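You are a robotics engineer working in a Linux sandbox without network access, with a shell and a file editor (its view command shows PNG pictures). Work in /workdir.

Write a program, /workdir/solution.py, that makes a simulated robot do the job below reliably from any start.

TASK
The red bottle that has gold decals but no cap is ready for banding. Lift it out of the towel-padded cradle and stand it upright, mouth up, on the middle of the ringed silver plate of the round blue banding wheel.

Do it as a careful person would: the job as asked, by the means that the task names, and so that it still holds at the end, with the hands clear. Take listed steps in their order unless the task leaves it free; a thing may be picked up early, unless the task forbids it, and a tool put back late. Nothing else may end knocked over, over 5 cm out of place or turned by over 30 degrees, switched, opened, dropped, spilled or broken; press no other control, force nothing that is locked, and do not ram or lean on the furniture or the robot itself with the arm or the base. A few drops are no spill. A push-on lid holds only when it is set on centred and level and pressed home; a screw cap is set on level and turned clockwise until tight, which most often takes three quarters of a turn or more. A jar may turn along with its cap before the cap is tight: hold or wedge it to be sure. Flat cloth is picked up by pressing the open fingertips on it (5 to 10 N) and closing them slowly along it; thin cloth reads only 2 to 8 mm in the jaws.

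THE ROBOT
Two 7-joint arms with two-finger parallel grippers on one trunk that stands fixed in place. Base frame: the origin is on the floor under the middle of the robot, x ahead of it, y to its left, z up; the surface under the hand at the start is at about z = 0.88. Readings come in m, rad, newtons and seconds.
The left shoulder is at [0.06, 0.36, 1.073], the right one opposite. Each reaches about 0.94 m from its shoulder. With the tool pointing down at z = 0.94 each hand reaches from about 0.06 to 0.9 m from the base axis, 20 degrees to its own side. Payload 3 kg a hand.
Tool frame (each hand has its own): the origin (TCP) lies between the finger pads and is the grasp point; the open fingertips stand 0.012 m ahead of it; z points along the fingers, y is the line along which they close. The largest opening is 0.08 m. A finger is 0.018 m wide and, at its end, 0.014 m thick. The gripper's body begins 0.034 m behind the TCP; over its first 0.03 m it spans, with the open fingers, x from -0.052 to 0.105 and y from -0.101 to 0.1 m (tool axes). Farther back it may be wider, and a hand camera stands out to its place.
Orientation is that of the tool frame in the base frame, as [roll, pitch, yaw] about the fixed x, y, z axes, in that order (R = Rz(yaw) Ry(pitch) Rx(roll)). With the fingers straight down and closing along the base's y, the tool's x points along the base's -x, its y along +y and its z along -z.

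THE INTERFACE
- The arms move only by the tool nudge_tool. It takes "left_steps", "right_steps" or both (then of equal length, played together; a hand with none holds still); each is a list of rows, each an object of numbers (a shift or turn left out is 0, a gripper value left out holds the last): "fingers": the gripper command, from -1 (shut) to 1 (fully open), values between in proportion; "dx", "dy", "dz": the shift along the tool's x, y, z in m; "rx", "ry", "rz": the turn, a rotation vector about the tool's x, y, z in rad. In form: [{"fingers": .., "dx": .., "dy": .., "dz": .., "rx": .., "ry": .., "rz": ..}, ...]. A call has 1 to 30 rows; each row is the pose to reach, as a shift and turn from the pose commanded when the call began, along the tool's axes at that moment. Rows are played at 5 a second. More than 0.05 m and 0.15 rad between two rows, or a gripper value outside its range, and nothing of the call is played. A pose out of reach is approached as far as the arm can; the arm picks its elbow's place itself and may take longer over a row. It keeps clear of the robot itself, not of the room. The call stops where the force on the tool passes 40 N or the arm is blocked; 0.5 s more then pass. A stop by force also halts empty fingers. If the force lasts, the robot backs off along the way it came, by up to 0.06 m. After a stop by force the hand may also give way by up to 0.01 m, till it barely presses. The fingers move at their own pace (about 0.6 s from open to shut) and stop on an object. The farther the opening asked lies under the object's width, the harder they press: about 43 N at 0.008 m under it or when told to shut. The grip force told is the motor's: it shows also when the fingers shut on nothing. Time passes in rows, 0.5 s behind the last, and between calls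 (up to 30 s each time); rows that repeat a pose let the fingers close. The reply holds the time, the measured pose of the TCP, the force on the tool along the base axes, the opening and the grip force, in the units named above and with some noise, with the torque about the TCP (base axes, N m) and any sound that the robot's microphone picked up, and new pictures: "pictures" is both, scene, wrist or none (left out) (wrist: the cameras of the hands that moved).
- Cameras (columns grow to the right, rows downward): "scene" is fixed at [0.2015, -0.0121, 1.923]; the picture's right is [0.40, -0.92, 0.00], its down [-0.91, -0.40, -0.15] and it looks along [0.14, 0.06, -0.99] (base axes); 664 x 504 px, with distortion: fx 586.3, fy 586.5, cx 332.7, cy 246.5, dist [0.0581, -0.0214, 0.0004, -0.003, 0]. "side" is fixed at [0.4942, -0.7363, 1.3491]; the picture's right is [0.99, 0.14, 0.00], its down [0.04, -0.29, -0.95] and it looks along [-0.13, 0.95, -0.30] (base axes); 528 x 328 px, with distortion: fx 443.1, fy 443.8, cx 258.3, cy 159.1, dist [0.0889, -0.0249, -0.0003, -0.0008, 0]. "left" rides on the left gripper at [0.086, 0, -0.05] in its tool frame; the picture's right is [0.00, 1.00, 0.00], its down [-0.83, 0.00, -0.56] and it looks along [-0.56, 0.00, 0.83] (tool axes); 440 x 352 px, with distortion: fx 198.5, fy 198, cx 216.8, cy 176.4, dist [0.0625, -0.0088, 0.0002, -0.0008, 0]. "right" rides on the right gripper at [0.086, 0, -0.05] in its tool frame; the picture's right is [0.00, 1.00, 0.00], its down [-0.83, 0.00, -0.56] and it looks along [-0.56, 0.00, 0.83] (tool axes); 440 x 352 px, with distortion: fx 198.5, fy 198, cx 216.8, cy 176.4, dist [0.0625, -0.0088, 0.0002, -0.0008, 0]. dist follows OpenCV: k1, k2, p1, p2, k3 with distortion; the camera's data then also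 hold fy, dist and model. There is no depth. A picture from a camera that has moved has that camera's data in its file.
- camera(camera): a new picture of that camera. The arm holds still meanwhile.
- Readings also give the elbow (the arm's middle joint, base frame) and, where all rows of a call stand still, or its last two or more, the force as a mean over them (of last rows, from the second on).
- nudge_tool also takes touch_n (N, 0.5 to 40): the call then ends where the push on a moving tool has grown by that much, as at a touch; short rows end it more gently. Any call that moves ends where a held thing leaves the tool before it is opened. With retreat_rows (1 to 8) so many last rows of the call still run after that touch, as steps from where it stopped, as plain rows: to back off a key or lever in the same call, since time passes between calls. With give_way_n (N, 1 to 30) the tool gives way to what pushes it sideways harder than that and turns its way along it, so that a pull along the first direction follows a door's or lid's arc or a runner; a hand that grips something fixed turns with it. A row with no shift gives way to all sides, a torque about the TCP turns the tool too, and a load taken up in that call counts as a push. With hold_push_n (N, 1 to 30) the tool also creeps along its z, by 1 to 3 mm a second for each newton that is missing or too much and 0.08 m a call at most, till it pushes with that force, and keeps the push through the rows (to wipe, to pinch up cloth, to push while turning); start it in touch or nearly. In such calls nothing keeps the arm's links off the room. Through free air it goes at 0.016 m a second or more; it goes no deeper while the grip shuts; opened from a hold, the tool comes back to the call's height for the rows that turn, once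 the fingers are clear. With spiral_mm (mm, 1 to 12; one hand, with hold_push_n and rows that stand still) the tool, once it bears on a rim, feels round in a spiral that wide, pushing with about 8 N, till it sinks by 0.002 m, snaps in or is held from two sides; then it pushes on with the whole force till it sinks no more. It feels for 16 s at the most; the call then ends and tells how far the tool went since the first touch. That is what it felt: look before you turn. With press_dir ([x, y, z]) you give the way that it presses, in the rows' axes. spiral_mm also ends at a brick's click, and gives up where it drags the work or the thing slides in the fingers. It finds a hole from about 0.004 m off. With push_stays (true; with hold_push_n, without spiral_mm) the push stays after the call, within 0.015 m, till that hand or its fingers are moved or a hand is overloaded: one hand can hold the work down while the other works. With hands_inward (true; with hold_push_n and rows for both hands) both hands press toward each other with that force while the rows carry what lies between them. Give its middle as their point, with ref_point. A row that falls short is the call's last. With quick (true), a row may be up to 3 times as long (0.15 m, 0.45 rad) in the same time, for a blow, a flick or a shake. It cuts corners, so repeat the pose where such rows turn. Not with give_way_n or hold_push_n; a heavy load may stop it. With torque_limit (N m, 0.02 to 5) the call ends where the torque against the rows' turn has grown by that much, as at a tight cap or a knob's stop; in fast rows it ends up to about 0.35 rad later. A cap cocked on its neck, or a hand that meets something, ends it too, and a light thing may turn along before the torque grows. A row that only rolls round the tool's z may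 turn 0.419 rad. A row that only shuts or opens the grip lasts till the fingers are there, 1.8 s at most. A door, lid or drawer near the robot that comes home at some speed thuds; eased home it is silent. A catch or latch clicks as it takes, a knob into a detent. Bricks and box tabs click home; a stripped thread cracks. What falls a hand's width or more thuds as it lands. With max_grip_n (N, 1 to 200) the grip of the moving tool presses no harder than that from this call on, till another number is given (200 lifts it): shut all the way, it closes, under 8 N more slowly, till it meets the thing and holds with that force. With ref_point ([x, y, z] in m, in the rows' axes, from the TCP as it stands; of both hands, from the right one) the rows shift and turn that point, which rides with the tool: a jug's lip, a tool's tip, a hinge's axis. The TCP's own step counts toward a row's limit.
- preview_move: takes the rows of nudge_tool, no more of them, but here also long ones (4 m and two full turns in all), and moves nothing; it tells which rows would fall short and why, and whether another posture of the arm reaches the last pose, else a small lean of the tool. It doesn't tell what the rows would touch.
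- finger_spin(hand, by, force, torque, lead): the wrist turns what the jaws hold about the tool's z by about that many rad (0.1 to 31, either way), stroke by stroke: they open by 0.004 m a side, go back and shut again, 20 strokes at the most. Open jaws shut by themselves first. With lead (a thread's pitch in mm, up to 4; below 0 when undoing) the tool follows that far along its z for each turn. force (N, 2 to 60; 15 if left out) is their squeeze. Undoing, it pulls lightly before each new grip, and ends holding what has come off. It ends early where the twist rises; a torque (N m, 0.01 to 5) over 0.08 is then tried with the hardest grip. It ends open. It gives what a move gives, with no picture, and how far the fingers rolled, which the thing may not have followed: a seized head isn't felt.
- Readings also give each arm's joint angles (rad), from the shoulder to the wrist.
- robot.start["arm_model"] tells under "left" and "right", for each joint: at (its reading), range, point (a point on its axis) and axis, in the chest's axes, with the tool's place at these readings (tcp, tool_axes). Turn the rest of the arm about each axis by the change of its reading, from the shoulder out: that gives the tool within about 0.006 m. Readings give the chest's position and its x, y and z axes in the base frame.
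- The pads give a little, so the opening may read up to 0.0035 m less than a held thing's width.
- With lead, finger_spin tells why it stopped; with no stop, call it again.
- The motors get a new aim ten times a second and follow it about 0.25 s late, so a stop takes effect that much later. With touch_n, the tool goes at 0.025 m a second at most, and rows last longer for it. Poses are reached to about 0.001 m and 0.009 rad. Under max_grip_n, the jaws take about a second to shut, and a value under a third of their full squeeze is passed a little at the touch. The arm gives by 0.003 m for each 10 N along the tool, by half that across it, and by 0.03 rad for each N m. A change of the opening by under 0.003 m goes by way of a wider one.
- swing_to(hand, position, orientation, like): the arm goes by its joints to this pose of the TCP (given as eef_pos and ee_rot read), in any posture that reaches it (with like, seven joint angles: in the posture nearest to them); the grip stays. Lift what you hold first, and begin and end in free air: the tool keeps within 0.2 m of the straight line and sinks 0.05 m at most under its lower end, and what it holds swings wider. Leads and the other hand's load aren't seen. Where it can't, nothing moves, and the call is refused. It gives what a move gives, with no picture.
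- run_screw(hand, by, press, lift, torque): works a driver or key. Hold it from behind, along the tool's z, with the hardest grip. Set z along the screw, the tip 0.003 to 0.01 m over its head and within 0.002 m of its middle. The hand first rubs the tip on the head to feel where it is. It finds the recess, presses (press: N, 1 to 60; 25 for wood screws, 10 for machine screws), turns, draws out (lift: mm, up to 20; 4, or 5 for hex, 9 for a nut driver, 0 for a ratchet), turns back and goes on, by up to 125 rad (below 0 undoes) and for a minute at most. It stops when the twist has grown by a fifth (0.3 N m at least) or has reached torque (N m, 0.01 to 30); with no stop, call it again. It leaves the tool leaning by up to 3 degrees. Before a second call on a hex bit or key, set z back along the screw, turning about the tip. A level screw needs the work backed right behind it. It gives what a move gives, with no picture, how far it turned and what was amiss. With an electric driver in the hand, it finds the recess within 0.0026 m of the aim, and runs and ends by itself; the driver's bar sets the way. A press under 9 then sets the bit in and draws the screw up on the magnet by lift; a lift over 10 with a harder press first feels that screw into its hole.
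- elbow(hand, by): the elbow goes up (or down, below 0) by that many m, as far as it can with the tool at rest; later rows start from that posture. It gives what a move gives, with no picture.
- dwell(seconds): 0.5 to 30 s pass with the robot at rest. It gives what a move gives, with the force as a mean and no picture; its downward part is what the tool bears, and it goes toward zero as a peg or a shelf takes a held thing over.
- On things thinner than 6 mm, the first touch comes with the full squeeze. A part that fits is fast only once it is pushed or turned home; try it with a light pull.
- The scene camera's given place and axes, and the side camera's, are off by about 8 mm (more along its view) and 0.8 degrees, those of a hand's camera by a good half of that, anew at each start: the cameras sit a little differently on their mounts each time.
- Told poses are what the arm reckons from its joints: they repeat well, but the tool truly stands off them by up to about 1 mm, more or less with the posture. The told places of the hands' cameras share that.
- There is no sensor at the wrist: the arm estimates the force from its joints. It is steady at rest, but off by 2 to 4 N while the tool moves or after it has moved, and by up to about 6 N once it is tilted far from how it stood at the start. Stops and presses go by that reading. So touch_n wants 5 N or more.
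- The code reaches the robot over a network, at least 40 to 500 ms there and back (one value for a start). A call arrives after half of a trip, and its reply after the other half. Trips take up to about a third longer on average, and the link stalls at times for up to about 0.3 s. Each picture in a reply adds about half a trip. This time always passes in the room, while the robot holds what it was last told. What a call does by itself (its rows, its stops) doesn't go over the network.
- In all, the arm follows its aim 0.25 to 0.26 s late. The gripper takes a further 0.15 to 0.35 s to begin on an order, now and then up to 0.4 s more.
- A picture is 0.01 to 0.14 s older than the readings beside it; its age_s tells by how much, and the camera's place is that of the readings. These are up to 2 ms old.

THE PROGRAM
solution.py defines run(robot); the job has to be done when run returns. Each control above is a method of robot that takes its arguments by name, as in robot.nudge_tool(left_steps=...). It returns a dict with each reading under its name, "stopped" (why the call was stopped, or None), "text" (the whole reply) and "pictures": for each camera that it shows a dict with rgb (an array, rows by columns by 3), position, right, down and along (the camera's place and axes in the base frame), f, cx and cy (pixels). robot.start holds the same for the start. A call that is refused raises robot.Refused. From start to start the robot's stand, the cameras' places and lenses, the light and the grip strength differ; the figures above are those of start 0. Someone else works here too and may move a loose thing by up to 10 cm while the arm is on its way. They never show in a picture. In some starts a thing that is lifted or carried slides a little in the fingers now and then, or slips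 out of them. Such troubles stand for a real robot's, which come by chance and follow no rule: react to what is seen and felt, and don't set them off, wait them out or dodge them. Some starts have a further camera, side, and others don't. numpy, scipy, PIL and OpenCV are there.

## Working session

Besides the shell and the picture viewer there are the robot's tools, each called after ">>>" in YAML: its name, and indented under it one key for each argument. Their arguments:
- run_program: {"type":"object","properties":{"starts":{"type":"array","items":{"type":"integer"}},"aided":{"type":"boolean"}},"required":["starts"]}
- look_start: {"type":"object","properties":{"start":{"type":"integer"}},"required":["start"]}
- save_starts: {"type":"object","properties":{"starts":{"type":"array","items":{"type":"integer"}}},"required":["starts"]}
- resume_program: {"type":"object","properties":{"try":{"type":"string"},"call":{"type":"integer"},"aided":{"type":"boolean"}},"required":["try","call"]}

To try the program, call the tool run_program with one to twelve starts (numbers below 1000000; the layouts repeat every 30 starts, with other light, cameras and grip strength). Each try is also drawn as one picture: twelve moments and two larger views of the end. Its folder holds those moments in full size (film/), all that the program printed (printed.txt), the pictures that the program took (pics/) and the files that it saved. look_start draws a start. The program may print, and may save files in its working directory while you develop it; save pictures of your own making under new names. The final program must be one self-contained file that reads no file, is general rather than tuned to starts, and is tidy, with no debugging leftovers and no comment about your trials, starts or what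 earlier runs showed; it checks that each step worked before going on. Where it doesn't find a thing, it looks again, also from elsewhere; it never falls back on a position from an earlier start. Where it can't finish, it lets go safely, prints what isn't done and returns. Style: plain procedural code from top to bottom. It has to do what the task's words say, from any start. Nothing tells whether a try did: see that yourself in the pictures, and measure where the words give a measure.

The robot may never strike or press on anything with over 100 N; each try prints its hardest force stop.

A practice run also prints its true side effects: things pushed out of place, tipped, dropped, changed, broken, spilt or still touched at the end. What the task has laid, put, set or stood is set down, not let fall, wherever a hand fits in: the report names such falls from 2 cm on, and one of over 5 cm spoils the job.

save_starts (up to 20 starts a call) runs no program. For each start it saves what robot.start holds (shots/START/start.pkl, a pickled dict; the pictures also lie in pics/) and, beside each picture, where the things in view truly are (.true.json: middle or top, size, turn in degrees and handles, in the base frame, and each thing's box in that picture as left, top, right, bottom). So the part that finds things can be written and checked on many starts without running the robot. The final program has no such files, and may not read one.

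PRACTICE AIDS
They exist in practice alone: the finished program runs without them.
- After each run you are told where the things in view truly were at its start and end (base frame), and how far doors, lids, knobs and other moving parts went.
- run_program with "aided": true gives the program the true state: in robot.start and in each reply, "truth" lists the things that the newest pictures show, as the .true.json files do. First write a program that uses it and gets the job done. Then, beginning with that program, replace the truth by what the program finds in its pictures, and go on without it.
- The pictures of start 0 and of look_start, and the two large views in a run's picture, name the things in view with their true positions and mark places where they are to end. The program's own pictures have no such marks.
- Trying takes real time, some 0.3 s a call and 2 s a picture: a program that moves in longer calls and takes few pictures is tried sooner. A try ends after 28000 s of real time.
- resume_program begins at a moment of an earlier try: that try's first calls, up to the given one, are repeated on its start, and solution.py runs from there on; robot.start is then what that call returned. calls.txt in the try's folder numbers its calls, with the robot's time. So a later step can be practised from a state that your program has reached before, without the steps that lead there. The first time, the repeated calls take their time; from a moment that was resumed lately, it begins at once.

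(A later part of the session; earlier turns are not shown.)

```bash
cd /workdir && ls runs | tail -15 && cat solution.py
```

```text
014_start32
014_start36
014_start37
014_start38
014_start39
015_start100
015_start101
015_start102
015_start103
015_start104
015_start105
015_start106
015_start107
015_start108
015_start109
"""Lift the decorated red bottle out of its cradle and stand it on the banding wheel.

The right hand carries the bottle. The left hand only lends its camera: it measures the wheel and
watches how the bottle sits in the jaws. Measuring from several sides also corrects how the hands'
cameras sit on their mounts. A step that fails its check raises RuntimeError, and run tries anew.
"""
import cv2
import numpy as np
from scipy.signal import fftconvolve
from scipy.spatial.transform import Rotation

UP = np.array([0.0, 0.0, 1.0])
BENCH_Z = 0.88
BENCH_X, BENCH_Y = (0.15, 0.95), (-0.65, 0.70)   # the part of the bench that is searched
CARRY_Z = BENCH_Z + 0.215                        # a bottle gripped this high clears cradle and trays
CLEAR_Z = BENCH_Z + 0.28                         # an empty hand this high clears all on the bench
BEARINGS = np.radians([20, 30, 10, 40, 0, -20])  # headings for the level right hand, the easiest first

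# The bottle's red body: its radius at each height over the foot.
BODY_H = np.array([0.0015, 0.030, 0.060, 0.090, 0.114, 0.146, 0.161, 0.170, 0.179])
BODY_R = np.array([0.0330, 0.0359, 0.0377, 0.0390, 0.0401, 0.0410, 0.0395, 0.0338, 0.0134])
MIDDLE_H = 0.09    # a bottle's pose is this point of its axis, and the axis from foot to mouth
GRIP_H = 0.08      # higher up the bottle is too wide for the jaws, lower down it swivels in them
MOUTH_H = 0.195

PLATE_R, RINGS_R = 0.0895, 0.072
PLATE_Z = BENCH_Z + 0.06   # roughly, from the wheel's height; the views and the touch tell it finely

# A hand's camera in the tool's frame, and how far it may sit off that (m and rad, its own axes).
CAMERA_PLACE = np.array([0.086, 0.0, -0.05])
CAMERA_LOOK = np.array([-0.5636, 0.0, 0.826])
MOUNT_DOUBT = np.array([0.004, 0.004, 0.008, 0.008, 0.008, 0.008])


# ---------------------------------------------------------------- geometry

def unit(v):
    v = np.asarray(v, float)
    return v / np.linalg.norm(v, axis=-1, keepdims=True)


def frame(z, x):
    """Right-handed axes (as columns) with this z, and an x as near to the given one as can be."""
    z = unit(z)
    x = unit(np.asarray(x, float) - z * np.dot(x, z))
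    return np.column_stack([x, np.cross(z, x), z])


def frame_round(z):
    return frame(z, np.eye(3)[np.argmin(np.abs(z))])


def turn(vector):
    return cv2.Rodrigues(np.asarray(vector, float))[0]


def angle_between(a, b):
    return np.arccos(np.clip(np.dot(unit(a), unit(b)), -1, 1))


def turn_onto(a, b):
    """The rotation vector of the shortest turn that brings direction a onto b."""
    return angle_between(a, b) * unit(np.cross(a, b) + 1e-12)


def over_bench(point):
    return (BENCH_X[0] < point[0] < BENCH_X[1] and BENCH_Y[0] < point[1] < BENCH_Y[1]
            and -0.04 < point[2] - BENCH_Z < 0.2)


# ---------------------------------------------------------------- cameras

def prepared(pic, mount):
    """A picture with its colour cast taken out, tied to the correction of its camera's mount."""
    rgb = pic["rgb"].astype(np.float32)
    high, low = rgb.max(2), rgb.min(2)
    grey = rgb[(high > 50) & (high < 240) & (low > 0.7 * high)]
    if len(grey) > 1000:
        cast = np.median(grey / grey.mean(1, keepdims=True), axis=0)
        rgb = np.where(low[..., None] > 245, rgb, rgb / cast)
    return dict(pic, rgb=rgb, mount=mount)


def remounted(pic, change):
    return dict(pic, mount=pic["mount"] + change)


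def camera_pose(pic):
    """Place and axes of a picture's camera, corrected for how it sits on its mount."""
    axes = np.column_stack([pic["right"], pic["down"], pic["along"]])
    return pic["position"] + axes @ pic["mount"][:3], axes @ turn(pic["mount"][3:])


def project(pic, points):
    """Pixels of points in the base frame; those behind the camera land far outside the picture."""
    origin, axes = camera_pose(pic)
    local = (np.asarray(points) - origin) @ axes
    depth = np.maximum(local[..., 2], 1e-6)
    x, y = np.clip(local[..., 0] / depth, -1.6, 1.6), np.clip(local[..., 1] / depth, -1.6, 1.6)
    k1, k2, p1, p2, k3 = pic.get("dist", np.zeros(5))
    r2 = x * x + y * y
    gain = 1 + r2 * (k1 + r2 * (k2 + r2 * k3))
    u = x * gain + 2 * p1 * x * y + p2 * (r2 + 2 * x * x)
    v = y * gain + 2 * p2 * x * y + p1 * (r2 + 2 * y * y)
    return np.stack([pic["f"] * u + pic["cx"], pic.get("fy", pic["f"]) * v + pic["cy"]], -1)


def rays(pic, pixels):
    matrix = np.array([[pic["f"], 0, pic["cx"]], [0, pic.get("fy", pic["f"]), pic["cy"]], [0, 0, 1]])
    flat = cv2.undistortPoints(np.asarray(pixels, float).reshape(-1, 1, 2), matrix,
                               np.asarray(pic.get("dist", np.zeros(5)), float)).reshape(-1, 2)
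    return unit(np.column_stack([flat, np.ones(len(flat))])) @ camera_pose(pic)[1].T


def in_picture(pic, pixels, margin=2):
    height, width = pic["rgb"].shape[:2]
    u, v = pixels[..., 0], pixels[..., 1]
    return (u >= margin) & (v >= margin) & (u < width - margin - 1) & (v < height - margin - 1)


def colours_at(pic, pixels):
    pixels = pixels.astype(np.float32)
    return cv2.remap(pic["rgb"], pixels[..., 0], pixels[..., 1], cv2.INTER_LINEAR,
                     borderMode=cv2.BORDER_REPLICATE)


def redness(rgb):
    r, g, b = np.moveaxis(rgb, -1, 0)
    return (r - np.maximum(g, b)) / (r + 20)


def is_gold(rgb):
    r, g, b = np.moveaxis(rgb, -1, 0)
    return (r - b > 0.27 * (r + 20)) & (g - b > 0.06 * (r + 20)) & (r > 1.08 * g)


def is_blue(rgb):
    r, g, b = np.moveaxis(rgb, -1, 0)
    return (b - r > 0.3 * (b + 10)) & (b > 1.08 * g) & (g > 0.9 * r)


# ---------------------------------------------------------------- seeing the bottle

def standing_at(foot):
    return {"middle": foot + MIDDLE_H * UP, "axis": UP}


def point_of(bottle, height):
    return bottle["middle"] + (height - MIDDLE_H) * bottle["axis"]


def is_standing(bottle):
    return bottle["axis"][2] > 0.9


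def clearest(bottles):
    return max(bottles, key=lambda bottle: bottle["matched"])


def outline(pic, middle, axes):
    """The body's outline in a picture: its points in the bottle's frame, their pixels and outward normals."""
    around = np.linspace(0, 2 * np.pi, 90, endpoint=False)
    body = np.column_stack([np.outer(BODY_R, np.cos(around)).ravel(), np.outer(BODY_R, np.sin(around)).ravel(),
                            np.repeat(BODY_H - MIDDLE_H, len(around))])
    sight = middle + body @ axes.T - camera_pose(pic)[0]
    local = sight @ frame_round(sight[np.argmin(np.linalg.norm(sight, axis=1))])
    flat = local[:, :2] / np.maximum(local[:, 2:], 1e-4)
    ring = body[cv2.convexHull(flat.astype(np.float32), returnPoints=False)[:, 0]]
    ring = np.vstack([ring, ring[:1]])
    length = np.r_[0, np.cumsum(np.linalg.norm(np.diff(ring, axis=0), axis=1))]
    at = np.linspace(0, length[-1], 180, endpoint=False)
    points = np.column_stack([np.interp(at, length, ring[:, k]) for k in range(3)])
    pixels = project(pic, middle + points @ axes.T)
    tangent = np.roll(pixels, -1, 0) - np.roll(pixels, 1, 0) + 1e-9
    seen = in_picture(pic, pixels, 3)
    return points[seen], pixels[seen], unit(np.column_stack([tangent[:, 1], -tangent[:, 0]]))[seen]


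def red_edges(pic, pixels, normals, span):
    """How many pixels along each normal the bottle's colours end, and whether that end is a clear one."""
    offsets = np.arange(-span - 5, span + 5.01, 0.5)
    rgb = colours_at(pic, pixels[:, None] + offsets[:, None] * normals[:, None])
    red = redness(rgb)
    inside = np.where(is_gold(rgb), 0.5, np.clip((red - 0.17) / 0.1, -1, 1))
    end = np.argmax(np.cumsum(inside, 1), 1)
    row, near = np.arange(len(pixels))[:, None], np.clip(end, 7, len(offsets) - 10)[:, None]
    # The red pales toward the rim, so the edge is the sharpest step in colour near that end.
    window, tone = near + np.arange(-3, 6), np.sqrt(rgb + 5)
    step = np.linalg.norm(tone[row, window + 1] - tone[row, window - 1], axis=2)
    weight = np.maximum(step - 0.7 * step.max(1, keepdims=True), 1e-9)
    clear = ((end == near[:, 0]) & (step.max(1) > 0.6) & (red[row, near - np.arange(8)].max(1) > 0.25)
             & (inside[row, near + 8][:, 0] < 0))
    return (weight * offsets[window]).sum(1) / weight.sum(1), clear


def fit_bottle(pics, bottle, reach, jaws=None, calibrate=False):
    """Fit the body's outline to the red edges within `reach` metres of it; gives the pose and its matched share.

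    Held in jaws that close along `jaws`, the bottle can slide and swivel but stays centred.
    With `calibrate`, the mount of the one camera that took the pictures is corrected too.
    """
    if jaws is None:
        axes, doubt = frame_round(bottle["axis"]), (0.04, 0.04, 0.04, 0.15, 0.15)
    else:
        axes, doubt = frame(bottle["axis"], jaws), (0.0003, 0.01, 0.02, 0.2, 0.005)
    spread = np.r_[doubt, MOUNT_DOUBT * (1.0 if calibrate else 0.1)]
    x = np.zeros(len(spread))

    def placed(x):
        return bottle["middle"] + axes @ x[:3], axes @ turn([x[3], x[4], 0])

    def misses(x, edges):
        at, turned = placed(x)
        return np.concatenate([np.sum((project(remounted(pic, x[5:]), at + points @ turned.T) - found) * across, 1)
                               for pic, points, found, across in edges])

    for shrink in (1, 1, 0.7, 0.5, 0.3, 0.15, 0.0, 0.0):
        at, turned = placed(x)
        edges, sampled = [], 0
        for pic in pics:
            points, pixels, normals = outline(remounted(pic, x[5:]), at, turned)
            if len(points) < 10:
                continue
            span = int(np.clip(shrink * reach * pic["f"] / np.linalg.norm(at - pic["position"]), 3, 40))
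            offset, clear = red_edges(pic, pixels, normals, span)
            found = pixels + offset[:, None] * normals
            edges.append((pic, points[clear], found[clear], normals[clear] / (0.2 * span)))
            sampled += len(points)
        if sum(len(edge[1]) for edge in edges) < 15:
            return dict(bottle, matched=0.0)
        for _ in range(3):
            miss = misses(x, edges)
            slope = np.column_stack([(misses(x + 1e-5 * e, edges) - miss) / 1e-5 for e in np.eye(len(x))])
            weighted = slope.T * 0.3 / (1 + miss ** 2)
            x = x - np.linalg.solve(weighted @ slope + np.diag(spread ** -2.0), weighted @ miss + x / spread ** 2)
    matched = np.sum(np.abs(misses(x, edges)) < 2) / sampled
    if calibrate:
        pics[0]["mount"] += x[5:]
    at, turned = placed(x)
    return {"middle": at, "axis": turned[:, 2], "matched": matched}


def bottle_stayed(pic, bottle):
    again = fit_bottle([pic], bottle, 0.008)
    return again["matched"] > 0.45 and np.linalg.norm(again["middle"] - bottle["middle"]) < 0.008


def bottle_guesses(pic, contour):
    """Poses, lying either way round or standing, that would give a red patch of this shape."""
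    sight = rays(pic, contour)
    view = frame_round(sight.mean(0))
    local = sight @ view
    corners = cv2.boxPoints(cv2.minAreaRect((local[:, :2] / local[:, 2:]).astype(np.float32)))
    short, long = sorted([corners[1] - corners[0], corners[2] - corners[1]], key=np.linalg.norm)
    distance = 2 * BODY_R.max() / max(np.linalg.norm(short), 1e-3)
    centre = camera_pose(pic)[0] + distance * view @ np.r_[corners.mean(0), 1]
    if not over_bench(np.r_[centre[:2], np.clip(BENCH_Z, centre[2] - 0.15, centre[2] + 0.15)]):
        return []
    level = unit(np.cross(view[:, :2] @ short, UP) + 1e-9)
    guesses = [{"middle": centre, "axis": UP}]
    for axis in (unit(level + 0.15 * UP), unit(-level + 0.15 * UP)):
        foreshortening = max(np.linalg.norm(np.cross(axis, view[:, 2])), 0.5)
        half = min(0.5 * distance * np.linalg.norm(long) / foreshortening, 0.1)
        guesses.append({"middle": centre + (half + MIDDLE_H - BODY_H[-1]) * axis, "axis": axis})
    return guesses


def appearance(pic, bottle):
    """Whether a bottle is red with gold decals and without a gold cap, and whether it lies on the blue towel."""
    axes = frame_round(bottle["axis"])
    mask = np.zeros(pic["rgb"].shape[:2], np.uint8)
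    cv2.fillConvexPoly(mask, cv2.convexHull(np.round(outline(pic, bottle["middle"], axes)[1]).astype(np.int32)), 1)
    width = int(np.clip(0.02 * pic["f"] / np.linalg.norm(bottle["middle"] - pic["position"]), 2, 30))
    within = pic["rgb"][cv2.erode(mask, np.ones((3, 3))) > 0]
    round_about = pic["rgb"][cv2.dilate(mask, np.ones((2 * width + 1,) * 2)) > mask]
    if min(len(within), len(round_about)) == 0:
        return False, False
    mouth = point_of(bottle, MOUTH_H) + 0.007 * (np.indices((3, 3, 3)).reshape(3, -1).T - 1)
    capped = is_gold(colours_at(pic, project(pic, mouth)[None])).mean() > 0.75
    decorated = np.mean(redness(within) > 0.3) > 0.4 and is_gold(within).mean() > 0.015
    return decorated and not capped, is_blue(round_about).mean() > 0.05


def spot_bottles(pic, hints=()):
    """The decorated bottles without a cap that a picture shows on the bench; `hints` are further poses to try."""
    red = cv2.morphologyEx((redness(pic["rgb"]) > 0.35).astype(np.uint8), cv2.MORPH_OPEN, np.ones((2, 2)))
    red = cv2.morphologyEx(red, cv2.MORPH_CLOSE, np.ones((5, 5)))
    patches = sorted(cv2.findContours(red, cv2.RETR_EXTERNAL, cv2.CHAIN_APPROX_NONE)[0], key=cv2.contourArea)
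    bottles = []
    groups = [bottle_guesses(pic, patch) for patch in patches[-6:] if cv2.contourArea(patch) > 250]
    for guesses in filter(None, groups + [hints]):
        bottle = clearest([fit_bottle([pic], guess, 0.03) for guess in guesses])
        if bottle["matched"] > 0.5 and over_bench(bottle["middle"]):
            wanted, on_towel = appearance(pic, bottle)
            if wanted:
                bottles.append(dict(bottle, on_towel=on_towel))
    return bottles


# ---------------------------------------------------------------- seeing the wheel

def level_edges(pic, xs, ys, z):
    """The picture's edges on a level grid, as complex numbers: up to 1 long, at twice the edge's angle."""
    x, y = np.meshgrid(xs, ys)
    pixels = project(pic, np.stack([x, y, np.full_like(x, z)], -1))
    rgb = colours_at(pic, pixels)
    grey = cv2.GaussianBlur(np.log(rgb.mean(2) + 15), (0, 0), 1.0)
    edge = (cv2.Scharr(grey, -1, 1, 0) + 1j * cv2.Scharr(grey, -1, 0, 1)) / (32 * (xs[1] - xs[0]))
    usable = cv2.erode((in_picture(pic, pixels) & (redness(rgb) < 0.25)).astype(np.uint8), np.ones((5, 5)))
    return usable * edge ** 2 / (np.abs(edge) ** 2 + 8.0 ** 2)


def roundness(edges, step, inner, outer):
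    """For each point of the grid, how well the edges between these radii run round it."""
    span = step * np.arange(-round(outer / step) - 1, round(outer / step) + 2)
    spoke = span[None] + 1j * span[:, None]
    band = np.clip(np.minimum(np.abs(spoke) - inner, outer - np.abs(spoke)) / step + 0.5, 0, 1)
    return fftconvolve(edges, band * np.exp(-2j * np.angle(spoke)), mode="same").real / band.sum()
< truncated lines 335-425 >
...own[0, 0]) - middle + np.pi) % (2 * np.pi) - np.pi, lean]


def row_to(rig, hand, position, axes):
    here, here_axes = tool_pose(rig, hand)
    change = np.r_[(position - here) @ here_axes, Rotation.from_matrix(here_axes.T @ axes).as_rotvec()]
    return dict(zip(("dx", "dy", "dz", "rx", "ry", "rz"), change.tolist()))


def move(rig, hand, position, axes=None, step=0.035, swing=0.12, **options):
    """Go along a straight line, `step` m and `swing` rad a row at most; gives why it stopped, or None."""
    here, here_axes = tool_pose(rig, hand)
    first = attitude(rig, hand, here, here_axes)
    last = first if axes is None else attitude(rig, hand, position, axes)
    turning = abs(last[0] - first[0]) + np.linalg.norm(last[1:] - first[1:])
    count = int(max(np.linalg.norm(position - here) / step, turning / swing)) + 1
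    way = list(zip(np.linspace(here, position, count + 1), np.linspace(first, last, count + 1)))[1:]
    # The rows of one call have to stay within half a turn, so a long way takes further calls.
    rows = [row_to(rig, hand, at, tool_down(turned[0]) @ turn(turned[1:])) for at, turned in way[:20]]
    stopped = command(rig, "nudge_tool", **{hand + "_steps": rows}, **options)
    if stopped or count == len(rows) or np.linalg.norm(tool_pose(rig, hand)[0] - way[len(rows) - 1][0]) > step:
        return stopped
    return move(rig, hand, position, axes, step, swing, **options)


def travel(rig, hand, position, axes=None, **pace):
    """A move through free air, which must not be stopped."""
    stopped = move(rig, hand, position, axes, **pace)
    if stopped:
        raise RuntimeError(f"a move {stopped}")


def reach_exactly(rig, position, axes, **pace):
    """A move of the right hand through free air, with what it fell short by made up."""
    for _ in range(3):
        travel(rig, "right", position, axes, **pace)
        here, here_axes = tool_pose(rig, "right")
        off, askew = np.linalg.norm(here - position), Rotation.from_matrix(here_axes.T @ axes).magnitude()
        if off < 0.001 and askew < 0.008:
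            return
    if off > 0.004 or askew > 0.03:
        raise RuntimeError("the right hand cannot reach its pose")


def view(rig, hand, target, distance, axes):
    """Take a picture of a point with a hand's camera, from that distance and with these tool axes."""
    position = target - axes @ (CAMERA_PLACE + distance * CAMERA_LOOK)
    travel(rig, hand, np.r_[position[:2], max(position[2], CLEAR_Z)], axes)
    return picture(rig, hand)


def set_fingers(rig, fingers):
    command(rig, "nudge_tool", right_steps=[{"fingers": fingers}])


def jaws_on_bottle(rig):
    return rig["now"]["right_grip_width"] > 0.02 and rig["now"]["right_grip_force"] > 5


def choose_bearing(rig, position):
    """A level direction in which the right hand can both reach this point and draw back from it."""
    for bearing in BEARINGS:
        axes = tool_level(bearing)
        way = (position + 0.045 * UP, position - 0.015 * UP, position - 0.015 * UP - 0.08 * axes[:, 2])
        reply = rig["robot"].preview_move(right_steps=[row_to(rig, "right", at, axes) for at in way])
        if "fall short" not in reply["text"]:
            return bearing
    raise RuntimeError("the right hand cannot get there from the side")


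# ---------------------------------------------------------------- measuring the wheel

def find_plate(rig):
    """A first place of the plate, with the left hand going over the bench if need be."""
    for lookout in (None, (0.5, 0.5), (0.45, 0.25), (0.7, 0.35)):
        if lookout:
            travel(rig, "left", np.r_[lookout, CLEAR_Z + 0.1], tool_down(np.pi))
        for camera in ("left", "scene"):
            middle = spot_plate(picture(rig, camera), BENCH_X, BENCH_Y, PLATE_Z)
            if middle is not None:
                return np.r_[middle[:2], PLATE_Z]
    raise RuntimeError("the banding wheel is nowhere to be seen")


def watch(rig, middle):
    """A picture from where the left hand sees the plate and what is held over it."""
    return view(rig, "left", middle, 0.43, tool_down(np.pi / 2))


def measure_plate(rig, near):
    """The plate's middle from four views of the left camera, which then stays to watch it."""
    rig["mounts"]["left"] = np.zeros(6)
    camera_down = turn(turn_onto(CAMERA_LOOK, UP))
    pics = [view(rig, "left", near, 0.33, tool_down(4.4) @ camera_down),
            view(rig, "left", near, 0.35, tool_down(np.pi)),
            view(rig, "left", near, 0.33, tool_down(1.8) @ camera_down),
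            watch(rig, near)]
    points = [spot_plate(pic, near[0] + [-0.03, 0.03], near[1] + [-0.03, 0.03], near[2]) for pic in pics]
    if any(point is None for point in points):
        raise RuntimeError("the plate was lost from sight")
    return {"middle": triangulate(pics, points, near[2]), "pic": pics[-1]}


# ---------------------------------------------------------------- taking the bottle

def find_bottle(rig):
    """A first pose of the bottle, with the right hand going over the bench if need be."""
    for looks, lookout in enumerate((None, (0.6, -0.35), (0.45, -0.3), (0.4, -0.05), (0.65, -0.05))):
        if lookout:
            travel(rig, "right", np.r_[lookout, CLEAR_Z + 0.1], tool_down(np.pi))
        bottles = [bottle for camera in rig["mounts"] for bottle in spot_bottles(picture(rig, camera))]
        if rig["taken_from"] is None and looks < 2:
            bottles = [bottle for bottle in bottles if bottle["on_towel"]]
        if bottles:
            return clearest(bottles)
    raise RuntimeError("the decorated bottle is nowhere to be seen")


def grasp_pose(bottle):
    """Just under the bottle's balance point, the camera toward its mouth; from the side if it stands."""
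    position, axis = point_of(bottle, GRIP_H), bottle["axis"]
    inward = tool_level(BEARINGS[0])[:, 2] if is_standing(bottle) else -UP
    return position, frame(inward - axis * np.dot(inward, axis), axis)


def measure_bottle(rig):
    """The bottle's pose from three views of the right camera, which ends in front of the grasp."""
    rig["mounts"]["right"] = np.zeros(6)
    bottle, pics = find_bottle(rig), []
    left = tool_pose(rig, "left")[0]
    if left[1] < bottle["middle"][1] + 0.35:
        travel(rig, "left", np.array([left[0], min(bottle["middle"][1] + 0.35, BENCH_Y[1]), left[2]]))
    for turned, distance in ((2.7, 0.30), (1.4, 0.28)):
        heading = attitude(rig, "right", *grasp_pose(bottle))[0]
        heading += np.copysign(turned, middle_heading(rig, "right", bottle["middle"]) - heading)
        pics.append(view(rig, "right", bottle["middle"], distance + 0.04 * bottle["axis"][2], tool_down(heading)))
        near = [other for other in spot_bottles(pics[-1], [bottle])
                if np.linalg.norm(other["middle"] - bottle["middle"]) < 0.2]
        if not near:
            raise RuntimeError("the bottle was lost from sight")
        bottle = clearest(near)
    position, axes = grasp_pose(bottle)
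    position = position - 0.11 * axes[:, 2]
    travel(rig, "right", np.r_[position[:2], tool_pose(rig, "right")[0][2]], axes)
    travel(rig, "right", position, axes)
    pics.append(picture(rig, "right"))
    bottle = fit_bottle(pics, bottle, 0.02, calibrate=True)
    if not all(bottle_stayed(pic, bottle) for pic in pics):
        raise RuntimeError("the views of the bottle do not agree")
    return bottle


def grasp(rig, bottle):
    """Bring the open jaws round the bottle and shut them. The palm feels for it, unless it stands and would slide."""
    position, axes = grasp_pose(bottle)
    inward = axes[:, 2]
    reach_exactly(rig, position - 0.06 * inward, axes)
    if not bottle_stayed(picture(rig, "right"), bottle):
        raise RuntimeError("the bottle has moved")
    if not move(rig, "right", position - 0.02 * inward, axes, step=0.005, touch_n=8):
        move(rig, "right", position + (-0.004 if is_standing(bottle) else 0.008) * inward, axes, step=0.002, touch_n=8)
    here = tool_pose(rig, "right")[0]
    if np.dot(position - here, inward) > 0.012:
        raise RuntimeError("a finger met something on the way in")
    travel(rig, "right", here - 0.002 * inward)
    set_fingers(rig, -1)
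    if not jaws_on_bottle(rig) or rig["now"]["right_grip_width"] < 2 * BODY_R[0]:
        raise RuntimeError("the jaws did not shut on the bottle's body")
    rig["held"] = {"middle": np.array([MIDDLE_H - GRIP_H, 0, 0.004]), "axis": np.array([1.0, 0, 0])}
    rig["taken_from"] = bottle, axes


# ---------------------------------------------------------------- carrying and setting down

def held_bottle(rig):
    position, axes = tool_pose(rig, "right")
    return {"middle": position + axes @ rig["held"]["middle"], "axis": axes @ rig["held"]["axis"]}


def holding_pose(rig, bottle, axes):
    """The tool's pose, near these axes, that gives the held bottle this pose."""
    axes = turn(turn_onto(axes @ rig["held"]["axis"], bottle["axis"])) @ axes
    return bottle["middle"] - axes @ rig["held"]["middle"], axes


def carry(rig, position, axes=None, step=0.02):
    stopped = move(rig, "right", position, axes, step=step, swing=0.08)
    if not jaws_on_bottle(rig):
        raise RuntimeError("the bottle slipped out of the jaws")
    if stopped:
        raise RuntimeError(f"a move {stopped}")


def see_in_hand(rig, pic):
    """Take from a picture how the bottle has slid or swivelled in the jaws."""
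    position, axes = tool_pose(rig, "right")
    seen = fit_bottle([pic], held_bottle(rig), 0.025, jaws=axes[:, 1])
    if seen["matched"] < 0.35 or not jaws_on_bottle(rig):
        raise RuntimeError("the bottle does not show in the jaws")
    rig["held"] = {"middle": (seen["middle"] - position) @ axes, "axis": seen["axis"] @ axes}


def lift(rig):
    carry(rig, np.r_[tool_pose(rig, "right")[0][:2], CARRY_Z], step=0.012)


def hold_upright_beside(rig, point):
    """Lift the bottle, bring it to the right of a point with its mouth pointing ahead, and tip it upright."""
    lift(rig)
    beside = np.r_[point[:2] + [-0.05, -0.27], CARRY_Z]
    here, axes = tool_pose(rig, "right")
    carry(rig, beside, turn(-attitude(rig, "right", here, axes)[0] * UP) @ axes)
    carry(rig, beside, tool_level(0))


def plate_picture(rig, plate):
    pic = picture(rig, "left")
    if not plate_stayed(pic, plate):
        raise RuntimeError("the wheel has moved")
    return pic


def set_down(rig, plate):
    """Bring the bottle upright over the plate's middle and lower it till it touches."""
    axes = tool_level(choose_bearing(rig, plate["middle"] + GRIP_H * UP))

    def pose_at(height):
        return holding_pose(rig, standing_at(plate["middle"] + height * UP), axes)

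    carry(rig, *pose_at(0.065))
    see_in_hand(rig, plate_picture(rig, plate))
    reach_exactly(rig, *pose_at(0.035), step=0.01)
    move(rig, "right", *pose_at(0.012), step=0.005, touch_n=8)
    see_in_hand(rig, plate_picture(rig, plate))
    touched = move(rig, "right", *pose_at(-0.015), step=0.002, touch_n=8)
    see_in_hand(rig, plate_picture(rig, plate))
    if not (touched and stands_on(held_bottle(rig), plate, 0.005)):
        raise RuntimeError("the bottle did not come down on the middle of the plate")


def release(rig):
    """Open, go along the bottle to where it is slimmer, and draw the jaws off it."""
    bottle = held_bottle(rig)
    set_fingers(rig, 1)
    rig["held"] = None
    here, axes = tool_pose(rig, "right")
    here = here - bottle["axis"] * max(np.dot(here - point_of(bottle, 0.066), bottle["axis"]), 0)
    travel(rig, "right", here, step=0.004)
    travel(rig, "right", here - 0.02 * axes[:, 2], step=0.003)
    travel(rig, "right", here - 0.14 * axes[:, 2] + 0.04 * UP, step=0.015)


def stands_on(bottle, plate, slack):
    off = point_of(bottle, 0) - plate["middle"]
    return angle_between(bottle["axis"], UP) < 0.08 and np.linalg.norm(off[:2]) < slack and abs(off[2]) < 0.012


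def confirm(rig, plate):
    """Check with a camera of each hand that the bottle stands by itself on the plate's middle."""
    bottle = fit_bottle([plate_picture(rig, plate), picture(rig, "right")], standing_at(plate["middle"]), 0.015)
    if bottle["matched"] < 0.5 or not stands_on(bottle, plate, 0.008):
        raise RuntimeError("the bottle is not seen standing on the middle of the plate")


# ---------------------------------------------------------------- after a setback

def regroup(rig):
    """Let things settle. Unless it still holds the bottle, open the right hand, draw it back and raise it."""
    command(rig, "dwell", seconds=2)
    if rig["held"] and jaws_on_bottle(rig):
        return
    rig["held"] = None
    set_fingers(rig, 1)
    here, axes = tool_pose(rig, "right")
    if here[2] < CLEAR_Z - 0.01:
        move(rig, "right", here - 0.07 * axes[:, 2], step=0.01)
        move(rig, "right", np.r_[tool_pose(rig, "right")[0][:2], CLEAR_Z + 0.06])


def put_back(rig):
    """Lay the held bottle down where it was taken from."""
    position, axes = holding_pose(rig, *rig["taken_from"])
    lift(rig)
    carry(rig, np.r_[position[:2], CARRY_Z])
    carry(rig, np.r_[position[:2], CARRY_Z], axes)
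    move(rig, "right", position - 0.005 * UP, axes, step=0.003, touch_n=8)
    release(rig)


# ---------------------------------------------------------------- the job

def attempt(rig):
    """Do the job from wherever things stand now."""
    if rig["plate"] is None:
        rig["plate"] = measure_plate(rig, find_plate(rig))
    if rig["held"] is None:
        bottle = measure_bottle(rig)
        if stands_on(bottle, rig["plate"], 0.006) and plate_stayed(watch(rig, rig["plate"]["middle"]), rig["plate"]):
            return
        grasp(rig, bottle)
    hold_upright_beside(rig, rig["plate"]["middle"])
    if not plate_stayed(watch(rig, rig["plate"]["middle"]), rig["plate"]):
        moved_to = find_plate(rig)
        hold_upright_beside(rig, moved_to)
        rig["plate"] = measure_plate(rig, moved_to)
    set_down(rig, rig["plate"])
    release(rig)
    confirm(rig, rig["plate"])


def run(robot):
    cameras = [name for name in ("scene", "side", "right", "left") if name in robot.start["pictures"]]
    rig = {"robot": robot, "now": dict(robot.start), "mounts": {name: np.zeros(6) for name in cameras},
           "plate": None, "held": None, "taken_from": None}
    for setbacks in range(6):
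        try:
            if setbacks:
                regroup(rig)
            attempt(rig)
            print("Done: the bottle stands upright on the middle of the banding wheel.")
            return
        except (RuntimeError, robot.Refused) as setback:
            print(f"Setback: {setback}.")
    try:
        regroup(rig)
        if rig["held"]:
            put_back(rig)
    except (RuntimeError, robot.Refused) as setback:
        print(f"The right hand could not be freed: {setback}.")
    print("Not done: the bottle is not confirmed to stand on the middle of the banding wheel.")
```

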